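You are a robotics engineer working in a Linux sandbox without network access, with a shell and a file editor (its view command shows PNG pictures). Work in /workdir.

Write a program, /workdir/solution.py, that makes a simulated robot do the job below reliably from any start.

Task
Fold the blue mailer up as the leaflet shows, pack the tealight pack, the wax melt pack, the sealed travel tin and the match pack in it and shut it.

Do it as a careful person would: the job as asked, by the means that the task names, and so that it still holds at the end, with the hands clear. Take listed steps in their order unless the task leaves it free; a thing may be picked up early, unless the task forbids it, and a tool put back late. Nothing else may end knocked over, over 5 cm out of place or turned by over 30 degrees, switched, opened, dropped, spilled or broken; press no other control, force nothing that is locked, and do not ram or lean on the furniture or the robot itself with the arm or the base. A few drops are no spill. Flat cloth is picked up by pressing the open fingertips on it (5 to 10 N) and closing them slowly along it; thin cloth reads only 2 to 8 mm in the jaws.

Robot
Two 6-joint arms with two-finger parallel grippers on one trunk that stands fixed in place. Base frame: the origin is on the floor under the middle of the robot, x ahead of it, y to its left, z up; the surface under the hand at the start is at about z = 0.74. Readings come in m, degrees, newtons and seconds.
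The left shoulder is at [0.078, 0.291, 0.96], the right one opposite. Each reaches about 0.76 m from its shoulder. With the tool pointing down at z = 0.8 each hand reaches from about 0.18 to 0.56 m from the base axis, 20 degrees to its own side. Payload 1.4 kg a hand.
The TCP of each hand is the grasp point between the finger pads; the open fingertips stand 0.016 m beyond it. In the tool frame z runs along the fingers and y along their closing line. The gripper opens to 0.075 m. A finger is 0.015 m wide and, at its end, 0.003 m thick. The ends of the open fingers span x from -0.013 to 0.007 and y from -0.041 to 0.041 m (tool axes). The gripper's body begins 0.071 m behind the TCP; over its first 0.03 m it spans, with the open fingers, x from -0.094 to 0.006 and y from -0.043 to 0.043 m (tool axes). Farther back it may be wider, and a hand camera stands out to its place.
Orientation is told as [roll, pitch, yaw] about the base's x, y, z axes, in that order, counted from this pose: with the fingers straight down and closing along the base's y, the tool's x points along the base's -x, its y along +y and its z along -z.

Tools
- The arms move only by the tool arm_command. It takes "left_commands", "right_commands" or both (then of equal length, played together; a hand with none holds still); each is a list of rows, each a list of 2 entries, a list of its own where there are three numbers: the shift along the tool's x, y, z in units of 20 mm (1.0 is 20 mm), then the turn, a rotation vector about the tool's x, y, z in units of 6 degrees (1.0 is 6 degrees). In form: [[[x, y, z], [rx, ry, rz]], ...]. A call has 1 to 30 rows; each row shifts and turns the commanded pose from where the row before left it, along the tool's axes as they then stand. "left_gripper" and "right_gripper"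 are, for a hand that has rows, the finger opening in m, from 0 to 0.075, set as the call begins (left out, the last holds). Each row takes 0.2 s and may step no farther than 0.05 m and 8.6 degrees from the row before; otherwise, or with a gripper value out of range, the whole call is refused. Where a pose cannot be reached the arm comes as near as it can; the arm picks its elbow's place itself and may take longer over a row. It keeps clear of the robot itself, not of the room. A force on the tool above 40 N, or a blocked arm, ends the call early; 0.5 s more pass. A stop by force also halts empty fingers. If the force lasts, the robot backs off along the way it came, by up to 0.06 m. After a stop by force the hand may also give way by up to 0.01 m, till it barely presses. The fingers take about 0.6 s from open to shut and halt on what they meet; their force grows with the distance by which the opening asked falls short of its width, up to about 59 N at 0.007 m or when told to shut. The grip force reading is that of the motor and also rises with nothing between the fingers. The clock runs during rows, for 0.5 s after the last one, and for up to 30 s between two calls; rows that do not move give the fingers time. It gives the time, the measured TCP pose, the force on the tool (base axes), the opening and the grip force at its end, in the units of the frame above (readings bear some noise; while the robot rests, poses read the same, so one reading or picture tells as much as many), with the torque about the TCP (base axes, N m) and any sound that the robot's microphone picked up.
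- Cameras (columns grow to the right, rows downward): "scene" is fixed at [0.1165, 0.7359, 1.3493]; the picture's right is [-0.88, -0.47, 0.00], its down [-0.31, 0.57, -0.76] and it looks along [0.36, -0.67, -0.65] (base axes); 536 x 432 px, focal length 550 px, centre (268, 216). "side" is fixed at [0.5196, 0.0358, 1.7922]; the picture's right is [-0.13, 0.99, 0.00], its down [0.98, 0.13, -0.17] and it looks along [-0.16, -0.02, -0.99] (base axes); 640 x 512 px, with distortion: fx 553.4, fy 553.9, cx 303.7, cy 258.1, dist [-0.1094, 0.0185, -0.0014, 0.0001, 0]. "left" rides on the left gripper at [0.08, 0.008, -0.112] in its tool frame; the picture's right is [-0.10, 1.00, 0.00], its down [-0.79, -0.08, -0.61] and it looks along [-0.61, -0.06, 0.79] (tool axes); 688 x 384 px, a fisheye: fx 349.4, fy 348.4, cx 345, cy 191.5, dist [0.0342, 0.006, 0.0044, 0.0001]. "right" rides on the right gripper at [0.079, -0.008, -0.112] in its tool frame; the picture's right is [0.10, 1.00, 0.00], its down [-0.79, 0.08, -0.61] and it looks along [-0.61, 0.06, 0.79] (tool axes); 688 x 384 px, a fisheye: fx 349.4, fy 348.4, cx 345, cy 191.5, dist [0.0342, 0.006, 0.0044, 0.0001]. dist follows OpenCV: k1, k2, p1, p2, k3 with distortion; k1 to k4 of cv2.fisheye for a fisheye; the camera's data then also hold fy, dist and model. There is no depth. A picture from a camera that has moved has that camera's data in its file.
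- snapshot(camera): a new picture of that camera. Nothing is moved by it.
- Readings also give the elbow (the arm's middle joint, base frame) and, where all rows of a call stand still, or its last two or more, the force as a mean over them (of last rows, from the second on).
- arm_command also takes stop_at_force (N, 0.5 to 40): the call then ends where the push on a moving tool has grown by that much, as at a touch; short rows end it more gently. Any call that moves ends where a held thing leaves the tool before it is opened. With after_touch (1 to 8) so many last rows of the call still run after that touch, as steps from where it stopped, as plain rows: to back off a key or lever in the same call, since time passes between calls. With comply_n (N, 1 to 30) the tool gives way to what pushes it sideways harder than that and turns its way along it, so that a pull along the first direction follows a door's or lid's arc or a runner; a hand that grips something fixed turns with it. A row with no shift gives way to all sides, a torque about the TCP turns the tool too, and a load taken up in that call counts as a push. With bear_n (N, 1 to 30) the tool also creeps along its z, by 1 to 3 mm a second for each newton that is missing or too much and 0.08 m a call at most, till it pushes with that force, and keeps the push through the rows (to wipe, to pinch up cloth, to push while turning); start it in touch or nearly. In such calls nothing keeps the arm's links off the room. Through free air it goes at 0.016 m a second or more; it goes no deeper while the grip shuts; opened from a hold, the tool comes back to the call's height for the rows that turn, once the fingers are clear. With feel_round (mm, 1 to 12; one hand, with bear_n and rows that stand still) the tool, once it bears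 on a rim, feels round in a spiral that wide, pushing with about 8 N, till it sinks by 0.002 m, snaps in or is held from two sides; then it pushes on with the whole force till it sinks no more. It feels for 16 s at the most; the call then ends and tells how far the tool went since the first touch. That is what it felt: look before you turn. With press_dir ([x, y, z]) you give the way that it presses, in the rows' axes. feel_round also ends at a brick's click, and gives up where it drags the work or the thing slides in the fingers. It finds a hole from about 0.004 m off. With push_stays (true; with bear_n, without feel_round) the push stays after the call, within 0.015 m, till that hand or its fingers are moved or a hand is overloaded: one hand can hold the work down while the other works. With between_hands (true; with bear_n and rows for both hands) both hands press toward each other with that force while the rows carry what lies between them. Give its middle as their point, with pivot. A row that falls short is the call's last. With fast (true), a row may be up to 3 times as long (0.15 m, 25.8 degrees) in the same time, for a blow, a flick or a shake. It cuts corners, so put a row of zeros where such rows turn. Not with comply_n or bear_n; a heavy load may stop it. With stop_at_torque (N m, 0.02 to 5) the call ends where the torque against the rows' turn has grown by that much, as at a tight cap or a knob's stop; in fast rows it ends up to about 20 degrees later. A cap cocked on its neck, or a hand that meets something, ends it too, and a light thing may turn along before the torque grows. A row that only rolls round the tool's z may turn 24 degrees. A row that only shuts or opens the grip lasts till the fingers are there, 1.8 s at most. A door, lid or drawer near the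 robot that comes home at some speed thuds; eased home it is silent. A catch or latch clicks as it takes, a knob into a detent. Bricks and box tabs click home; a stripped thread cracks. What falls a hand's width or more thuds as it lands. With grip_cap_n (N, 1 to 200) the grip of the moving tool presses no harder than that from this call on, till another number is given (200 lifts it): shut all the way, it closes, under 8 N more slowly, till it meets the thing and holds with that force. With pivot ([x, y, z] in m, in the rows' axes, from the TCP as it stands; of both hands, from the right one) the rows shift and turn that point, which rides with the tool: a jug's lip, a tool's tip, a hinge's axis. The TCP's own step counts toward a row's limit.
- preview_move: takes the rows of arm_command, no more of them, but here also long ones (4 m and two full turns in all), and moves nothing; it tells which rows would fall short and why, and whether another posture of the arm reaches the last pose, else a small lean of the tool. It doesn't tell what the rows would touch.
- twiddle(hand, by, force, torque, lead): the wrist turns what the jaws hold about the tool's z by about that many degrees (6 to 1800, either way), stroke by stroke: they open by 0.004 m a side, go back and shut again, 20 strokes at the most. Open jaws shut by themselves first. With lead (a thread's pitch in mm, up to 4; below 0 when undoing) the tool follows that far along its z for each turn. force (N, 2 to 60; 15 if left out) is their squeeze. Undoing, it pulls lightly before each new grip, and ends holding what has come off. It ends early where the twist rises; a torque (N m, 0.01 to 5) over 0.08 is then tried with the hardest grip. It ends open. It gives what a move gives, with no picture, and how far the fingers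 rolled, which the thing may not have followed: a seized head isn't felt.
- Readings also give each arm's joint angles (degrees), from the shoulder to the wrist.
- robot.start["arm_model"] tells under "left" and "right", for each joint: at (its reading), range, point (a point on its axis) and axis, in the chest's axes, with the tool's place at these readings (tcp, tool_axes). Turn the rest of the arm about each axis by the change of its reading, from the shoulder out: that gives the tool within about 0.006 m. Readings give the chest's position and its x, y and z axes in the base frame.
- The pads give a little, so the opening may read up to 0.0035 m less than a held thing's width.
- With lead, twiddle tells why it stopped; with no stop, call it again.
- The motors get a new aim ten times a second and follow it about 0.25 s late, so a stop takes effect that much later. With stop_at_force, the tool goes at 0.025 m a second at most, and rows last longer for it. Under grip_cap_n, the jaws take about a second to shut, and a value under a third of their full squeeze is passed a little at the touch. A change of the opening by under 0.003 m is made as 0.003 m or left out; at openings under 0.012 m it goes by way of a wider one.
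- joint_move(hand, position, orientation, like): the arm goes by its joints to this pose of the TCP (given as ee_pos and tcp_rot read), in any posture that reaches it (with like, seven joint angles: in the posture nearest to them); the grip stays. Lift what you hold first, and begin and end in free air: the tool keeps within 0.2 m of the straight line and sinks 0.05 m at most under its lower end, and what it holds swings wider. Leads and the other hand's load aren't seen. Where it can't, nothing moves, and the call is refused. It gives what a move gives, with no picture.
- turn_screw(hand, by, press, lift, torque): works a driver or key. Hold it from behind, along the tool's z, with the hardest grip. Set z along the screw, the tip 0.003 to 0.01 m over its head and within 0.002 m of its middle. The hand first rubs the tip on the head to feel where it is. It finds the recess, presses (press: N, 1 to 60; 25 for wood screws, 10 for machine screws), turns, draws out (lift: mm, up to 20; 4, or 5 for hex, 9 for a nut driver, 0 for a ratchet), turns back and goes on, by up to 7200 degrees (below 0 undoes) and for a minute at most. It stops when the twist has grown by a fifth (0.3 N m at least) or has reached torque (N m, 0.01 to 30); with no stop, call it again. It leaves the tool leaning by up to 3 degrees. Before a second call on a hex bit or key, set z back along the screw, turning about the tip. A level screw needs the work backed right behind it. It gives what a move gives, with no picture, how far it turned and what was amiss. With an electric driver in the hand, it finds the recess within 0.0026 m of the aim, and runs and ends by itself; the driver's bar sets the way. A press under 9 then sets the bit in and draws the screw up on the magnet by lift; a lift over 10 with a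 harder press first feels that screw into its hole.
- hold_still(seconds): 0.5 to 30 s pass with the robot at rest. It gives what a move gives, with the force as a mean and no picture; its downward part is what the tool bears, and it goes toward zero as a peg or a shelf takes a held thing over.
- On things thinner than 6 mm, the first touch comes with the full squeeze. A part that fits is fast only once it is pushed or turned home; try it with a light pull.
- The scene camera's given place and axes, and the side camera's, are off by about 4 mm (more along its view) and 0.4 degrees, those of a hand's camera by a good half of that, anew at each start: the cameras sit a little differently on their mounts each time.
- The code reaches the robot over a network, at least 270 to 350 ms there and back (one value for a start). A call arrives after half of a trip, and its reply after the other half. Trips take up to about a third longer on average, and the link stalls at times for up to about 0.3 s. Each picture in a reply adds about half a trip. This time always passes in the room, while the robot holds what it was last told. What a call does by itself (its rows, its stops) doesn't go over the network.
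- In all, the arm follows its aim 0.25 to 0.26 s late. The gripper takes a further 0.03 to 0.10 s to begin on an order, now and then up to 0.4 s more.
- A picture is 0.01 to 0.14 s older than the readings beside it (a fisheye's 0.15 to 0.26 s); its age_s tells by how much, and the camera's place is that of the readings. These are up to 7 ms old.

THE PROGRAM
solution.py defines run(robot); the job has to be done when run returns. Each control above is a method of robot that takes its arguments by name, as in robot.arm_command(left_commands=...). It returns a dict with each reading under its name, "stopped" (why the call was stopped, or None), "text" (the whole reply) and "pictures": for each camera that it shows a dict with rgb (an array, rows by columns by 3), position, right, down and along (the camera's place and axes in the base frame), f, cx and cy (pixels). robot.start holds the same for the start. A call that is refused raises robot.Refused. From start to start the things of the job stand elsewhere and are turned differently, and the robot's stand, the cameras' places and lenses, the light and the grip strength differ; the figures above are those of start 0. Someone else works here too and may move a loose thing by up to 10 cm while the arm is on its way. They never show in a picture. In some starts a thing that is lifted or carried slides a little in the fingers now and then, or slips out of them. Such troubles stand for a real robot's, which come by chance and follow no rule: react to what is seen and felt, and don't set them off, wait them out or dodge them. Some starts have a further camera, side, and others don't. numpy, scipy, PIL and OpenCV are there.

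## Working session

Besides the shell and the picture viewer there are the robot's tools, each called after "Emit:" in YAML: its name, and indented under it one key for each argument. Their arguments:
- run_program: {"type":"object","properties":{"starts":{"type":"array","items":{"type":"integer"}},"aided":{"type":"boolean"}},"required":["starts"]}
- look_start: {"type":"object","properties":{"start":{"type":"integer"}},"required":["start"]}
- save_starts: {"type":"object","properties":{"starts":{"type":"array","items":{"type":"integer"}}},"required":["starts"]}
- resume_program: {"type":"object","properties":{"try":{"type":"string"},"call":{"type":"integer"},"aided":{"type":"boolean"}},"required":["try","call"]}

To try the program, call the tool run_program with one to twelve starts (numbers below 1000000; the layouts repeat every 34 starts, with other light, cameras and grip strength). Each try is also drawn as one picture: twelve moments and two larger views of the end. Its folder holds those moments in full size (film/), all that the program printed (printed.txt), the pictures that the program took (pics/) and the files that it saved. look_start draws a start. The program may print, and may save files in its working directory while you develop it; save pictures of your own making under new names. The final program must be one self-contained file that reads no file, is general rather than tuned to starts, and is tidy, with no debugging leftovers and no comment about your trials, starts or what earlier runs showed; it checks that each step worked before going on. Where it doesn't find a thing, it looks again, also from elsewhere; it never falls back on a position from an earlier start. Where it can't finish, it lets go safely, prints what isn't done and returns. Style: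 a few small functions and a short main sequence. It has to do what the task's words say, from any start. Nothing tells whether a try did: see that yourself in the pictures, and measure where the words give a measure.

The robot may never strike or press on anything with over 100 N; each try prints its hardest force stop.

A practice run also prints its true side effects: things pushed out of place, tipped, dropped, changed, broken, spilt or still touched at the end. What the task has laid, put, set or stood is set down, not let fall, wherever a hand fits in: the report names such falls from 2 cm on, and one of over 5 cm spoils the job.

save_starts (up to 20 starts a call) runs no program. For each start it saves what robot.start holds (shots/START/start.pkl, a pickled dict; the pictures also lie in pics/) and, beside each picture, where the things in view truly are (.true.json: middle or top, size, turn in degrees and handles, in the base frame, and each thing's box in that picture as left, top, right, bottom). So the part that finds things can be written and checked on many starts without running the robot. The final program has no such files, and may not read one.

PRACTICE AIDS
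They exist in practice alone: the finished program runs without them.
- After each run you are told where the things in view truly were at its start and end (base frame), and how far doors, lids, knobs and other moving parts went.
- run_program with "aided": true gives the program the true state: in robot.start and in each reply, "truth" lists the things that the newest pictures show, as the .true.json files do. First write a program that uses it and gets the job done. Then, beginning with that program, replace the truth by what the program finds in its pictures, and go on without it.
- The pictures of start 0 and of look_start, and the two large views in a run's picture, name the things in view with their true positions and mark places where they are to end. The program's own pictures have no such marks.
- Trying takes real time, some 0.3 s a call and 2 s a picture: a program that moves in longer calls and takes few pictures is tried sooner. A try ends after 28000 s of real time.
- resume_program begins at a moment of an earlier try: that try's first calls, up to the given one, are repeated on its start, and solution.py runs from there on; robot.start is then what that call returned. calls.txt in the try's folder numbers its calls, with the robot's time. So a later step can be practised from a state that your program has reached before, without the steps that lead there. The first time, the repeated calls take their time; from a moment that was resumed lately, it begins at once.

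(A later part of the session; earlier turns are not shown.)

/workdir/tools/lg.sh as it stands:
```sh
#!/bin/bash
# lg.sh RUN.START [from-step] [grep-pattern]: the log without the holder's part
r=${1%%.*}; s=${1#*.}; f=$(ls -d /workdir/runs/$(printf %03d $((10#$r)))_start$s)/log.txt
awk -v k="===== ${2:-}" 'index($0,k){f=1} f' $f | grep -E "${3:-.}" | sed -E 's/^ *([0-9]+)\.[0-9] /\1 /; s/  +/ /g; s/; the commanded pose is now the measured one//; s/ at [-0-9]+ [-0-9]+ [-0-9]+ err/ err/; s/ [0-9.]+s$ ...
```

```bash
cd /workdir; W=200 tools/lg.sh 78.76 raise_front | sed -n 1,200p | grep -v "felt\|sweep" | head -52; echo; W=200 tools/lg.sh 78.61 lay_out | sed -n 22,36p; echo; W=260 tools/lg.sh 78.72 shut_lid | tail -32 | cut -c1-210
```

```text
231 c137 ===== raise_front
235 c138 push_front_wall | R -0 173 259 e -0 3 -1 F -0.2 0.6 0.2 w45.5
237 c139 slip_under_front | R 1 56 258 e 1 4 1 F -0.4 0.7 -0.2 w45.5
241 c140 slip_under_front | R -1 177 149 e -1 -0 4 F 2.1 -1.6 -3.2 w45.5
244 c141 slip_under_front | L 70 -93 5 e 2 -1 2 F 0.1 0.9 -0.7 w0.0
248 c142 slip_under_front | R -1 81 254 e -1 1 -2 F -0.5 0.4 0.6 w45.5
250 c143 push_front_wall | R -49 6 202 e 1 6 2 F -0.8 0.4 -0.2 w0.0
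251 c144 hover | R -22 23 101 e -2 2 7 F -0.2 0.1 -2.0 w0.0
251 c147 #47 LOOK hover n404 ag1.00 err 4 1 -1 TILT10 bearR=-20(-6)
257 c148 hold | R -22 23 3 e -2 2 -1 F -0.7 0.4 -17.2 w0.0
275 c158 push_front_wall | L 54 -175 64 e -2 0 -6 F 0.1 -1.1 1.6 w0.0 | R -21 24 1 e -1 3 -3 F -0.7 0.3 -16.7 w0.0
278 c159 let_go | R -24 22 91 e -4 1 -3 F -0.2 0.2 1.1 w0.0
278 c162 #50 LOOK push_front_wall n466 ag0.99 err 4 -2 0 front=75(80) bearR=-19(-6)
278 c162 ===== fold_ears
282 c163 fly | L -85 -287 173 e 4 -0 -2 F -0.3 0.1 1.0 w0.0
284 c164 hover | R -32 -54 90 e -2 4 5 F -0.1 -0.1 -1.3 w40.0
284 c167 #53 LOOK hover n480 ag0.99 err 4 -3 0 bearR=-18(-6)
288 c168 pinch | R -22 -70 48 e 8 -12 23 F 0.8 0.0 -5.8 w40.0
290 c169 pinch | R -22 -72 46 e 8 -14 21 F 0.4 0.6 -4.9 w0.0
295 c170 carry | R -51 75 29 e 2 0 4 F 0.0 -0.5 -2.3 w0.0
296 c171 let_go | R -30 -56 29 e -0 2 4 F 0.6 -0.0 -2.2 w0.0
298 c172 let_go | R -30 -56 27 e 0 2 2 F 0.0 -0.5 -0.7 w40.0
300 c173 let_go | R -32 -59 82 e -2 -1 -3 F -0.4 -0.4 1.5 w40.0
300 c176 #56 LOOK face_robot n517 ag0.99 err 8 -5 -0 front=67(63) back=81(78) bearR=-18(-6)
300 c176 !! WITHDRAW the left hand cannot reach that far
300 c177 #57 PEEK failed err 8 -5 -0 front=67(63) back=81(78) lid=9(8) fearL=-5(?) bearL=-7(?) bearR=-18(-6)
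311 c181 fly | L 162 -370 175 e 2 -0 -0 F -0.2 0.0 0.0 w0.0
311 c181 joint_move
316 c183 fly | R -293 114 176 e -6 -2 1 F -0.0 0.3 0.1 w58.0
316 c183 joint_move
317 c188 #61 LOOK regain n1009 ag0.96 err 5 -2 -0 bearR=-18(-6)
321 c189 fly | L 161 -365 175 e -0 0 1 F -0.1 0.0 -0.4 w0.0
325 c190 hover | R -35 -58 89 e -5 0 4 F 0.8 -0.3 -2.4 w40.0
325 c193 #64 LOOK hover n529 ag0.99 err 5 -2 -0 fearL=-4(-1) bearR=-18(-6)
330 c194 pinch | R -30 -58 30 e -0 0 5 F 0.8 -0.4 -3.1 w40.0
332 c195 pinch | R -31 -57 30 e -1 1 5 F 0.7 -0.2 -2.8 w0.0
335 c196 carry | R -42 -63 29 e 1 1 4 F 0.5 -0.5 -2.5 w0.0
336 c197 let_go | R -30 -57 30 e 0 1 5 F 0.8 0.1 -2.6 w0.0
338 c198 let_go | R -30 -57 29 e 0 1 4 F 0.5 0.2 -2.3 w40.0
340 c199 let_go | R -31 -58 81 e -1 -0 -4 F -0.3 -0.1 1.8 w40.0
340 c202 #67 LOOK face_robot n488 ag0.98 err 6 -1 -0 front=72(63) bearR=-18(-6)
340 c202 !! WITHDRAW the left hand cannot reach that far
340 c203 #68 PEEK failed err 6 -1 -0 front=72(63) back=80(78) lid=7(8) fearL=-4(?) bearL=-9(?) bearR=-18(-6)
351 c207 fly | L 156 -366 175 e 1 -0 0 F -0.1 0.1 0.0 w0.0
351 c207 joint_move
356 c209 fly | R -286 123 173 e -1 -2 -2 F 0.0 0.3 2.0 w58.0
356 c209 joint_move
357 c214 #72 LOOK regain n1037 ag0.97 err 4 -1 0
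361 c215 fly | L 158 -364 174 e -0 0 -1 F -0.2 0.3 0.9 w0.0
365 c216 hover | R -34 -57 83 e -4 1 -2 F -0.2 -0.4 0.6 w40.0
365 c219 #75 LOOK hover n537 ag0.99 err 5 -1 0 fearL=-4(-1)
369 c220 pinch | R -28 -59 29 e 2 -1 4 F 0.8 -0.3 -2.4 w40.0

94 c55 #21 ITEM put_aside | tealig 424 306 -0 err 2 0 -0 | wax me unseen (in view at [0.635, 0.189, 0.749])
97 c56 fly | L -293 -289 172 e 1 2 -3 F 0.0 -0.1 2.2 w75.0
101 c57 fly | L -245 74 76 e 0 2 4 F -0.5 0.3 -0.6 w75.0
101 c58 #22 ITEM come_over | wax me 639 186 69 err 4 -3 0
101 c59 !! fly left hand out of reach, approached as far as the arm can: row 6 (row 6: the arm can't take that pose from this posture; short by 0.002 m and 8.0 degrees)
105 c59 !! WITHDRAW a hand could not get to its place
105 c60 #23 PEEK failed err 2 -1 -1
108 c63 !! withdraw left hand out of reach, approached as far as the arm can: row 7 (row 7: the arm can't take that pose from this posture; short by 0.014 m and 0.0 degrees)
112 c64 fly | R 333 -88 174 e -2 2 -0 F -0.1 -0.0 -0.2 w75.0
112 c64 joint_move
116 c66 fly | L -294 -288 174 e 1 2 -1 F 1.0 0.5 0.1 w75.0
116 c66 joint_move
117 c71 #27 LOOK regain n1001 ag0.96 err 2 -2 -1
121 c72 fly | L -295 -291 176 e -0 -1 1 F -0.1 -0.0 -0.7 w75.0 | R 334 -93 174 e -0 -1 -0 F 0.0 0.1 0.3 w75.0
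125 c73 lead_blank | L -161 -74 62 e -1 -0 2 F -0.0 -0.2 -0.2 w0.0 | R 99 241 61 e 3 2 1 F -0.5 0.4 -0.4 w0.0

891 c498 #156 LOOK shut_lid n506 ag0.90 err 4 -5 -0 lid=76(81) tuck=80(97)
891 c498 !! WITHDRAW the lid does not stay shut
891 c499 #157 PEEK failed at 405 7 267 front=93(90) back=89(?) lid=76(81) tuck=80(97) outerL=90(90) topL=80(80) innerL=99(99) fearL=90(?) bearL=90(?) wingL=90(92) outerR=90(90) topR=80(81) innerR=99(?) fearR=90
896 c500 fly | L 315 -147 177 e 1 -2 2 F -0.4 0.2 -1.9 w63.8
896 c500 joint_move
899 c502 fly | R -341 -105 173 e 3 0 -2 F -0.2 -0.2 1.5 w0.0
899 c502 joint_move
900 c507 #161 LOOK regain n522 ag0.96 at 405 7 266 tuck=83(97)
906 c508 fly | L 2 -47 149 e 2 -2 -1 F -0.1 -0.3 0.4 w63.8
909 c509 press_lid | L 7 -61 71 e 11 -11 -8 F -1.1 0.0 -3.3 w63.8
909 c509 wedge lid 85 tuck 1
914 c510 press_lid | L 8 -60 63 e 11 -8 1 F -2.9 -1.8 -15.4 w63.5
914 c510 wedge lid 90 tuck -6
920 c511 press_lid | L -4 -42 176 e -1 -0 -5 F 0.7 -0.4 2.2 w63.8
924 c512 fly | L 313 -146 175 e -2 -0 1 F 0.1 -0.2 -0.2 w63.8 | R -345 -104 175 e -1 1 -0 F 0.4 -0.1 0.2 w0.0
924 c516 #165 LOOK shut_lid n486 ag0.89 at 406 6 266 lid=73(92) tuck=86(88)
924 c516 !! WITHDRAW the lid does not stay shut
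924 c517 #166 PEEK failed at 406 6 266 front=93(89) back=91(91) lid=73(92) tuck=86(?) outerL=89(90) topL=80(80) innerL=99(99) fearL=90(?) bearL=90(?) wingL=90(?) outerR=89(90) topR=80(81) innerR=99(98) fearR=90
929 c518 fly | L 313 -146 175 e -2 0 0 F 0.2 -0.2 -0.0 w63.8
929 c518 joint_move
931 c520 fly | R -344 -105 174 e -1 1 -0 F 0.4 -0.1 0.2 w0.0
931 c520 joint_move
932 c525 #170 LOOK regain n564 ag0.97 at 406 6 267 lid=85(92) tuck=83(88)
939 c526 fly | L 4 -45 149 e 4 -0 -1 F -0.7 0.1 -0.3 w63.8
942 c527 press_lid | L 9 -63 67 e 12 -13 -12 F -0.7 0.2 -1.9 w63.8
942 c527 wedge lid 88 tuck -4
947 c528 press_lid | L 9 -61 63 e 12 -10 1 F -2.8 -1.7 -15.3 w63.5
947 c528 wedge lid 91 tuck -7
953 c529 press_lid | L -4 -42 176 e -0 -2 -5 F 0.7 -0.4 2.1 w63.8
956 c530 fly | L 315 -146 174 e -1 1 -1 F 0.2 -0.2 0.8 w63.8 | R -343 -106 174 e -1 0 -0 F 0.3 0.0 0.4 w0.0
956 c534 #174 LOOK shut_lid n527 ag0.96 at 407 4 267 lid=85(92)
956 c537 #177 PEEK end at 407 4 267 front=93(89) back=91(91) lid=85(92) tuck=83(88) outerL=91(90) topL=80(80) innerL=99(99) fearL=90(?) bearL=90(?) wingL=90(?) outerR=90(90) topR=80(81) innerR=99(98) fearR=90(?
```

```bash
cd /workdir; wc -l src/*.py; cat src/walls.py
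```

```text
  100 src/base.py
   56 src/blank.py
  133 src/dev.py
  247 src/fold.py
  194 src/items.py
  206 src/lid.py
   39 src/main.py
   67 src/pack.py
  246 src/rig.py
  281 src/see.py
  174 src/sides.py
  154 src/turn.py
  154 src/walls.py
 2051 total
from turn import *


def crack_lid(job, push):
    """Lifts the flat lid by a finger's friction on the tuck flap's edge, till its crease keeps a slight bend."""
    arc = Arc(job, 'lid', (0, 283, 1), aim(-90, 0, 14), panel='tuck', pad=14, tuck=6)
    edge = np.array([0, 283.0, 0])
    job.work([job.spot(edge + (0, 12, 50), arc.axes, arc.pad)], grip=28, **TRAVEL)
    job.hold((0, 100), aim(-90, -5, -12), 8.5)
    job.work([job.spot(edge + out * Y, arc.axes, arc.pad, (0, -inward, -down)) for out, inward, down in ((10, 0, 0), (9, 0, 4), (0, 1, 4), (0, push, 3))], step=0.008)
    job.work([arc.spot(a, min(a / 20, 1) * 1.2, push) for a in (6, 12, 18, 24, 30)], step=0.008, wait=1)
    job.work([arc.spot(18, 1, push - 1), arc.spot(8, 0, push / 2), arc.spot(6), arc.spot(6, shift=(0, 25, 10))], step=0.008)
    job.let_go(30)
    job.expect(5, lid=7, tuck=2)
    job.look()


def lid_gapes(job):
    return job.on_panel('tuck', (0, 283, 0))[2] > 10


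def from_behind(angle):
    return aim(-90, 0, np.interp(angle, (50, 100, 150), (62, 50, 35)))


def hold_base(job):
    if not job.holding:
        job.hold((0, -24), aim(-90, -5, -52), 9, above=30)


def swing_lid_up(job):
    """Slides the closed fingers in under the lid and swings it up, so that the back wall follows."""
    hold_base(job)
    bend = job.angle('lid')
    job.work([job.spot((0, y, z), aim(-90, 0, 45)) for y, z in ((313, 28), (293, 3), (273, 3), (265, 33))], grip=0, step=0.015)
    way = [(10, 'tuck', 271, 10), (30, 'tuck', 271, 15), (50, 'tuck', 268, 18), (62, 'lid', 215, 15), (72, 'lid', 170, 10)]
    job.work([Arc(job, 'back', (0, y, -2), aim(-90, 0, 50), panel, lid=bend + give, tuck=3).spot(a, 120 / (y - 59)) for a, panel, y, give in way], step=0.015)
    arc = Arc(job, 'back', (0, 160, -2), from_behind, 'lid', lid=bend + 9)
    job.sweep(arc, 72, 115, 1.5, stride=22)
    job.work([arc.spot(a) for a in (100, 80, 60, 40)], step=0.015)
    job.expect(back=55)


def push_back_wall(job, end, limit):
    """Pushes the back wall over so far that it springs back to upright."""
    arc, behind = Arc(job, 'back', (0, 109, -2), from_behind), job.spot((0, 200, 70), aim(-90, 0, 45))
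    if not job.holding:
        job.fly({job.worker: behind[0]}, 0)
        hold_base(job)
    start = min(job.angle('back') - 13, 65)
    job.work([arc.spot(start)], step=0.015)
    job.sweep(arc, start, end, 1.5, stride=18, limit=limit)
    job.rig.pause(6)
    job.work([arc.spot(a, max(0, (a - 100) / 10)) for a in (135, 120, 100, 85)] + [behind], step=0.015)
    job.let_go(30)
    job.help([job.spot((30, -190, 70), aim(-90, 0, -40))], **TRAVEL)
    job.expect(25, back=80)
    job.expect(8, lid=-2)
    job.expect(10, bearL=-22, bearR=-22)
    job.look(0.006)


def lid_side(job):
    """The hand on whose side the lid lies while the mailer stands sideways."""
    return 'L' if np.cos(job.room.sideways[2]) > 0 else 'R'


def raise_back(job):
    job.sides(lid_side(job), -SIGN[lid_side(job)])
    for push in (7, 9, 6, 11):
        if not lid_gapes(job):
            crack_lid(job, push)
    if not lid_gapes(job):
        raise Failed('the lid does not lift')
    if job.angle('back') < 50:
        swing_lid_up(job)
    for end, limit in ((146, 20.5), (151, 23), (156, 26)):
        if job.angle('back') < 85:
            push_back_wall(job, end, limit)
    if job.angle('back') < 80:
        raise Failed('the back wall does not stand')


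def tipped(job, degrees, depth):
    """A hand astride the tuck flap of the tipped mailer, with its fingertips that far down the flap."""
    return job.spot(job.on_panel('tuck', (0, 283 - depth, 1), base=degrees), turn(X, -degrees * 0.6) @ aim(-90, -40, 0))


def slip_under_front(job, rod):
    """Tips the mailer backward by its lid, lays the closed fingers under the front wall and lowers it onto them.
    The tipping finger creeps down the tuck flap, so that its friction keeps the mailer from sliding."""
    job.help([tipped(job, 0, -32)], **TRAVEL)
    job.help([tipped(job, a, 14 + 0.6 * a) for a in (0, 10, 20, 30, 40)], step=0.015)
    job.work([job.spot((68, y, z), rod) for y, z in ((-149, 43), (-129, 3), (-92, 3))], grip=0, deg=8)
    job.help([tipped(job, a, 46 - 0.2 * a) for a in (30, 20, 10, 6)] + [tipped(job, 6, -32)], step=0.015)
    job.expect(5, base=7)
    job.doubt(3, 'front', 'lid')
    job.doubt(6, 'back')


def push_front_wall(job):
    """Pushes the front wall over so far that it springs back to upright."""
    arc = Arc(job, 'front', (68, -105, -2), lambda a: aim(np.interp(a, (20, 80), (-90, -82)), np.interp(a, (20, 80), (0, 16)), -45))
    start, ahead = max(20, job.angle('front') - 12), job.spot((60, -170, 70), arc.axes(0))
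    job.help([job.spot((0, 170, 260), aim(-90, -40, 10))], grip=45, **TRAVEL)
    if start > 20:
        job.work([ahead, arc.spot(start, shift=-30 * Y)], grip=0, **TRAVEL)
    else:
        slip_under_front(job, arc.axes(0))
    job.help([job.spot((-40, 40, 265), aim(-90, -35, 0)), job.spot((-50, 0, 200), aim(-100, -25, -5))], grip=0, **TRAVEL)
    job.hold((-20, 21), aim(-97, np.interp(job.belief.get('place')[0], (0.335, 0.365), (-12, -17)), -7), 18, above=90)
    lifted = job.angle('front') + 3 * job.angle('base')
    job.expect(0.05, base=0)
    if lifted < 7:
        raise Failed('the finger is not under the front wall')
    job.sweep(arc, start, 130, 5, stride=30)
    job.sweep(arc, 130, 147, 6, 2)
    job.work([arc.spot(a, max(0, (a - 100) / 10)) for a in (135, 120, 100, 85)] + [ahead], step=0.015)
    job.let_go(90)
    job.expect(25, front=80)
    job.expect(8, fearL=-8, fearR=-8)
    job.look()


def raise_front(job):
    job.sides(OTHER[lid_side(job)], -SIGN[lid_side(job)])
    if job.angle('front') < 68:
        push_front_wall(job)
    if job.angle('front') < 60:
        raise Failed('the front wall does not stand')


def carry(job, goal):
    """Drags the pinched mailer to a new place."""
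    T, _, P = job.holding
    way = route(job, goal)
    moves = [lying(place) @ np.linalg.inv(job.belief.place()) for place in way]
    job.holding = moves[-1] @ T, np.zeros(3), apply(moves[-1], P)
    job.help([raised(move @ T, 8) for move in moves] + [job.holding], step=0.015)
    job.belief.reset('place', way[-1], (0.006, 0.006, 0.05))


def face_robot(job):
    """Sets the mailer in the middle with its front wall toward the robot, unless it stands so."""
    if (abs(route(job, NEARER)[-1] - job.belief.get('place')) < (0.015, 0.015, 0.05)).all():
        return
    job.park(job.worker)
    grasps = [((x, -58, 36 if job.packed else 25), aim(-90, out, back)) for x, out, back in ((-30, -20, 0), (-10, -8, 0), (-45, -30, 0), (-45, -30, 10), (0, 0, 0))]
    job.pinch(*next((g for g in grasps if job.rig.hands[job.helper].reaches(job.spot(*g)[0])), grasps[0]))
    carry(job, NEARER)
    job.let_go(60, grip=40)
    if not job.latched:
        job.expect(8, front=82)
    job.look()
```

```bash
cd /workdir; cat src/fold.py; cat src/main.py
```

```text
from rig import *

X, Y, Z = np.eye(3)
SIGN = {'L': -1, 'R': 1}
OTHER = {'L': 'R', 'R': 'L'}
PARK = {'L': pose([0.28, 0.33, 0.93], DOWN), 'R': pose([0.28, -0.33, 0.93], DOWN)}
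TIP = np.array([0.001, 0.0, 0.0153])
TRAVEL = dict(step=0.035, deg=8)
HAND_BOXES = np.array([((-28, -45, -4), (8, 45, 17)), ((-50, -53, -28), (8, 53, -4)), ((-72, -60, -50), (8, 60, -28)),
                       ((-94, -66, -200), (8, 66, -50)), ((0, -20, -138), (102, 20, -105))]) / 1000


def aim(spin=0, out=0, back=0):
    """A hand's axes in the mailer's frame: fingers down and closing along x, camera in front;
    then spun about z, and its body leant toward +y (back) and +x (out)."""
    return turn(Y, out) @ turn(X, -back) @ turn(Z, spin) @ np.array([[0, -1, 0], [-1, 0, 0], [0, 0, -1.0]])


def raised(T, mm):
    return pose(mm / 1000 * Z) @ T


class Arc:
    """The way of a fingertip that rides at a point of a panel while a crease turns."""

    def __init__(self, job, crease, point, axes, panel=None, pad=0, **bent):
        self.job, self.crease, self.point, self.axes, self.pad = job, crease, point, axes, pad
        self.panel, self.bent = panel or crease, bent

    def at(self, angle):
        return self.job.on_panel(self.panel, self.point, **self.bent, **{self.crease: angle})

    def spoke(self, angle):
        return (self.at(angle) - self.at(angle + 180)) / 2

    def spot(self, angle, across=0.0, along=0.0, shift=(0, 0, 0)):
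        force = across * unit(self.spoke(angle + 90)) - along * unit(self.spoke(angle))
        axes = self.axes(angle) if callable(self.axes) else self.axes
        return self.job.spot(self.at(angle) + shift, axes, self.pad, force)

    def felt(self, near):
        """The angle at which the fingertip stands, and how hard it turns the panel."""
        tip, force = self.job.feel(self.job.worker, self.pad)
        d = tip - self.at(near) + self.spoke(near)
        angle = near + np.degrees(np.arctan2(d @ self.spoke(near + 90), d @ self.spoke(near)))
        return angle, force @ unit(self.spoke(angle + 90))


class Job:
    """Two-handed work in the mailer's frame (mm), which may be mirrored in x."""

    def __init__(self, rig):
        self.rig, self.belief, self.holding, self.braced = rig, rig.belief, None, False
        self.items, self.room, self.carried = {}, None, None
        self.rolled, self.latched, self.packed, self.folded = set(), set(), set(), set()
        self.sides('R')

    def sides(self, worker, mirror=None):
        self.worker, self.helper, self.mirror = worker, OTHER[worker], mirror or SIGN[worker]

    def frame(self):
        return self.belief.place() @ np.diag([self.mirror, 1, 1, 1])

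    def name(self, panel):
        """The panel's full name; of a pair, the one on the +x side."""
        return panel if panel in PANELS else panel + 'LR'[self.mirror > 0]

    def angle(self, panel):
        return self.belief.angles()[self.name(panel)]

    def expect(self, spread=3.0, **angles):
        for panel, angle in angles.items():
            self.belief.reset(self.name(panel), angle, spread)

    def doubt(self, spread, *panels):
        for panel in panels:
            self.belief.loosen(self.name(panel), spread)

    def on_panel(self, panel, point, **bent):
        angles = {**self.belief.angles(), **{self.name(k): v for k, v in bent.items()}}
        flip = np.array([self.mirror, 1, 1])
        return flip * apply(panel_pose(self.name(panel), angles), flip * point / 1000) * 1000

    def tip(self, pad):
        """A point of the fingertips in the tool's frame: pad is its offset along the closing line, or (toward the camera, that)."""
        x, y = pad if isinstance(pad, tuple) else (0, pad)
        return TIP + np.array([x, self.mirror * y, 0]) / 1000

    def spot(self, point, axes, pad=0, force=(0, 0, 0)):
        """Pose, force and contact point of a hand whose fingertip is at point."""
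        M = self.frame()
        P, R = apply(M, np.divide(point, 1000)), M[:3, :3] @ axes @ np.diag([1, self.mirror, 1])
        return pose(P - R @ self.tip(pad), R), M[:3, :3] @ force, P

    def feel(self, side, pad=0):
        """A fingertip's place and push."""
        hand, back = self.rig.hands[side], np.linalg.inv(self.frame())
        return apply(back @ hand.true(), self.tip(pad)) * 1000, back[:3, :3] @ hand.push()

    def lag(self, spot):
        """How far the working hand has stayed from a spot."""
        return apart(self.rig.hands[self.worker].true(), spot[0])[0] * 1000

    def help(self, spots, grip=None, **options):
        self.rig.move(**{self.helper: spots}, grip=None if grip is None else {self.helper: grip}, **options)

    def work(self, spots, grip=None, **options):
        """Moves the working hand, while a holding hand takes up its push."""
        paths = {self.worker: spots}
        if self.holding:
            T, press, P = self.holding
            if self.braced:
                paths[self.helper] = [(T, press, P, -force, point) for _, force, point in spots]
            else:
                extra = [0.5 * F * (1, 1, 0) + max(0, np.linalg.norm([*F[:2], max(F[2], 0)]) + 0.6 * min(F[2], 0)) * Z for _, F, _ in spots]
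                paths[self.helper] = [(T, press - more, P) for more in extra]
        self.rig.move(**paths, grip=None if grip is None else {self.worker: grip}, **options)

    def hover(self, point, axes, grip):
        """Brings the helping hand to a point by the mailer, and follows if a look shows that to have moved."""
        for _ in range(3):
            goal = self.spot(point, axes)[0]
            far = apart(self.rig.hands[self.helper].true(), goal)[0] > 0.2
            self.help(self.way_round(self.helper, goal) if far else [goal], grip=grip, **TRAVEL)
            self.look(0.006)
            if apart(goal, self.spot(point, axes)[0])[0] < 0.018:
                return

    def hold(self, point, axes, press=7, above=70):
        """Pins the mailer to the table with the helping hand's closed fingertips."""
        p = np.array([*point, 4.0])
        self.hover(p + above * Z, axes, 0)
        self.holding = self.spot(p, axes, force=-press * Z)
        self.help([self.spot(p + 10 * Z, axes), self.spot(p, axes), self.holding], step=0.012)

    def pinch(self, point, axes, above=60):
        """Takes the upright front wall from above with the helping hand."""
        self.hover(np.add(point, above * Z), axes, 40)
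        self.holding = self.spot(point, axes)
        self.help([self.holding], step=0.015)
        self.help([self.holding], grip=0, wait=3)
        self.expect(front=90)

    def bear(self, press):
        """Presses the pinched mailer down."""
        T, _, P = self.holding
        self.holding = T, -press * Z, P
        self.help([T, self.holding], step=0.012)

    def heel(self, degrees):
        """Lifts the pinched mailer's +x side, about the far end of its other side flap."""
        M, foot, R = self.frame(), -0.2 * X, turn(Y, -degrees)
        self.help([self.holding[0], M @ pose(foot - R @ foot, R) @ np.linalg.inv(M) @ self.holding[0]], step=0.012)

    def let_go(self, above=70, grip=None):
        T, self.holding, self.braced = self.holding[0], None, False
        if grip:
            self.help([T], step=0.012)
            self.help([T], grip=grip, wait=2)
        self.help([T, raised(T, above)], step=0.015)

    def sweep(self, arc, start, end, across, along=0.0, stride=20, limit=26):
        """Turns a panel along an arc, pushing as hard as it proves to need."""
        aimed = reached = start
        for _ in range(int((end - start) / stride) + 14):
            goal = min(end, aimed + stride, reached + stride + 5)
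            self.work([arc.spot(a, across, along) for a in np.linspace(aimed, goal, 2 + int(abs(goal - aimed) / 15))[1:]], step=0.008)
            aimed = goal
            reached, felt = arc.felt(aimed)
            self.expect(**{arc.crease: reached})
            if aimed == end and (reached > end - 1.5 or across == limit):
                break
            across = min(limit, max(felt, across + 0.2 * np.radians(aimed - reached) * np.linalg.norm(arc.spoke(aimed))))
        if reached < end - 16:
            raise Failed('the %s does not fold' % arc.crease)

    def look(self, moved=0.003, cameras=('left', 'right', 'scene')):
        """Corrects the belief by pictures, and seeks farther if the mailer is not where it was thought to be."""
        views = [self.rig.view(camera) for camera in cameras]
        for hand in NAME.values():
            self.belief.loosen(hand, [0] * 6 + [0.001] * 3 + [0.003] * 3)
        belief, fits = self.belief, []
        before = belief.x, belief.cov
        for spread in (moved, 0.035, 0.015):
            belief.x, belief.cov = before[0].copy(), before[1].copy()
            if len(fits) == 2:
                place = find_mailer([view(belief.x) for _, view in views], belief.angles())
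                belief.reset('place', belief.get('place') if place is None else place, 0.001)
            belief.loosen('place', (spread, spread, min(8 * spread, 0.2)))
            matched = belief.update(views)
            fits.append((belief.agreement(views) - 0.03 * len(fits), belief.x, belief.cov))
            if not moved or (matched > 60 and fits[-1][0] > 0.88):
                break
        agreement, belief.x, belief.cov = max(fits, key=lambda fit: fit[0])
        if agreement < 0.7:
            raise Failed('the mailer does not look as it should')
        return views

    def clearances(self, poses):
        """How far an open hand keeps from the standing parts of the mailer, at each of the poses."""
        rim = carried(self.belief.frames()[RIM_PANEL], RIM_POINT)
        points = np.vstack([rim, (rim + [rim[RIM_PANEL == k].mean(0) for k in RIM_PANEL]) / 2])
        points = points[points[:, 2] > TABLE + 0.015]
        local = np.array([apply(np.linalg.inv(T), points) for T in poses])[:, :, None]
        return np.linalg.norm(local - np.clip(local, HAND_BOXES[:, 0], HAND_BOXES[:, 1]), axis=3).min((1, 2), initial=1.0)

    def way_round(self, side, T):
        """A hand's way to T through free air, which swings out to its own side, goes over the top or passes in front where the mailer is in between."""
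        def wide(A):
            return pose(-SIGN[side] * max(0, 0.28 + SIGN[side] * A[1, 3]) * Y) @ A

        def high(A):
            return pose(max(0, 1.02 - A[2, 3]) * Z) @ A

        def near(A):
            return pose([min(0, 0.25 - A[0, 3]), 0, max(0, 0.95 - A[2, 3])]) @ A

        def along(way):
            return [blend(A, B, s) for A, B in zip([start] + way, way) for s in np.linspace(0, 1, 2 + int(max(np.divide(apart(A, B), (0.015, 15)))))]
        hand = self.rig.hands[side]
        start = hand.true()
        ways = [[T], [wide(start), T], [wide(T), T], [wide(start), wide(T), T]]
        ways += [[by(start), by(T), T] for by in (high, near) if hand.reaches(by(start)) and hand.reaches(by(T))]
        ways.sort(key=lambda way: np.sum(np.maximum(0, 0.04 - self.clearances(along(way))) ** 2) + 2e-4 * len(way))
        return next((way for way in ways if all(hand.kin.ik(A)[1] > 0 for A in along(way)[1:-1])), ways[0])

    def fly(self, goals, grip=None):
        self.rig.move(**{side: self.way_round(side, T) for side, T in goals.items()}, grip=None if grip is None else dict.fromkeys(goals, grip), **TRAVEL)

    def park(self, sides='LR'):
        self.fly({side: PARK[side] for side in sides})

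    def withdraw(self):
        """Lets go of everything, draws both hands back along their fingers and parks them."""
        self.holding, self.braced, self.carried = None, False, None
        busy = [side for side in (self.worker, self.helper) if apart(self.rig.hands[side].read(), PARK[side])[0] > 0.06]
        for side in busy:
            hand = self.rig.hands[side]
            T = hand.read()
            back = T @ pose(-0.07 * Z)
            for path, options in (([T], {}), ([T], dict(grip={side: hand.opening() + 18}, grip_cap_n=200)), ([back, raised(back, np.clip(980 - 1000 * back[2, 3], 0, 60))], {})):
                with suppress(Failed):
                    self.rig.send({side: path}, step=0.012, wait=2, **options)
        for side in (self.worker, self.helper):
            with suppress(Failed):
                self.park(side)
            self.rig.jump(side, PARK[side])
from lid import *

STEPS = survey, lay_out, raise_back, raise_front, fold_ears, fold_sides, pack_items, fold_flaps, shut_lid


def regain(job, before):
    """After a mishap: finds the mailer anew, with the folds in doubt that were being worked on."""
    job.expect(0.05, base=0)
    for name, angle in list(job.belief.angles().items())[1:]:
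        job.belief.loosen(name, 25 if abs(angle - before[name]) > 4 and name[-1] not in job.latched else 3)
    job.doubt(0 if job.latched else 6, 'back', 'lid')
    job.look(0.015, ('left', 'right', *job.rig.fixed))


def attempt(job, step, tries=4):
    """Does a step, and begins it anew where it has failed."""
    before = job.belief.angles()
    for k in range(tries):
        job.rig.mishaps = k
        try:
            if k and job.room:
                regain(job, before)
            return step(job)
        except (Failed, job.rig.robot.Refused):
            with suppress(Failed):
                put_back(job)
            job.withdraw()
            if k == tries - 1:
                raise


def run(robot):
    job = Job(Rig(robot))
    for k, step in enumerate(STEPS):
        try:
            attempt(job, step)
        except (Failed, robot.Refused) as why:
            print('Stopped: %s. Not done: %s.' % (why, ', '.join(s.__name__.replace('_', ' ') for s in STEPS[k:])))
            return
```

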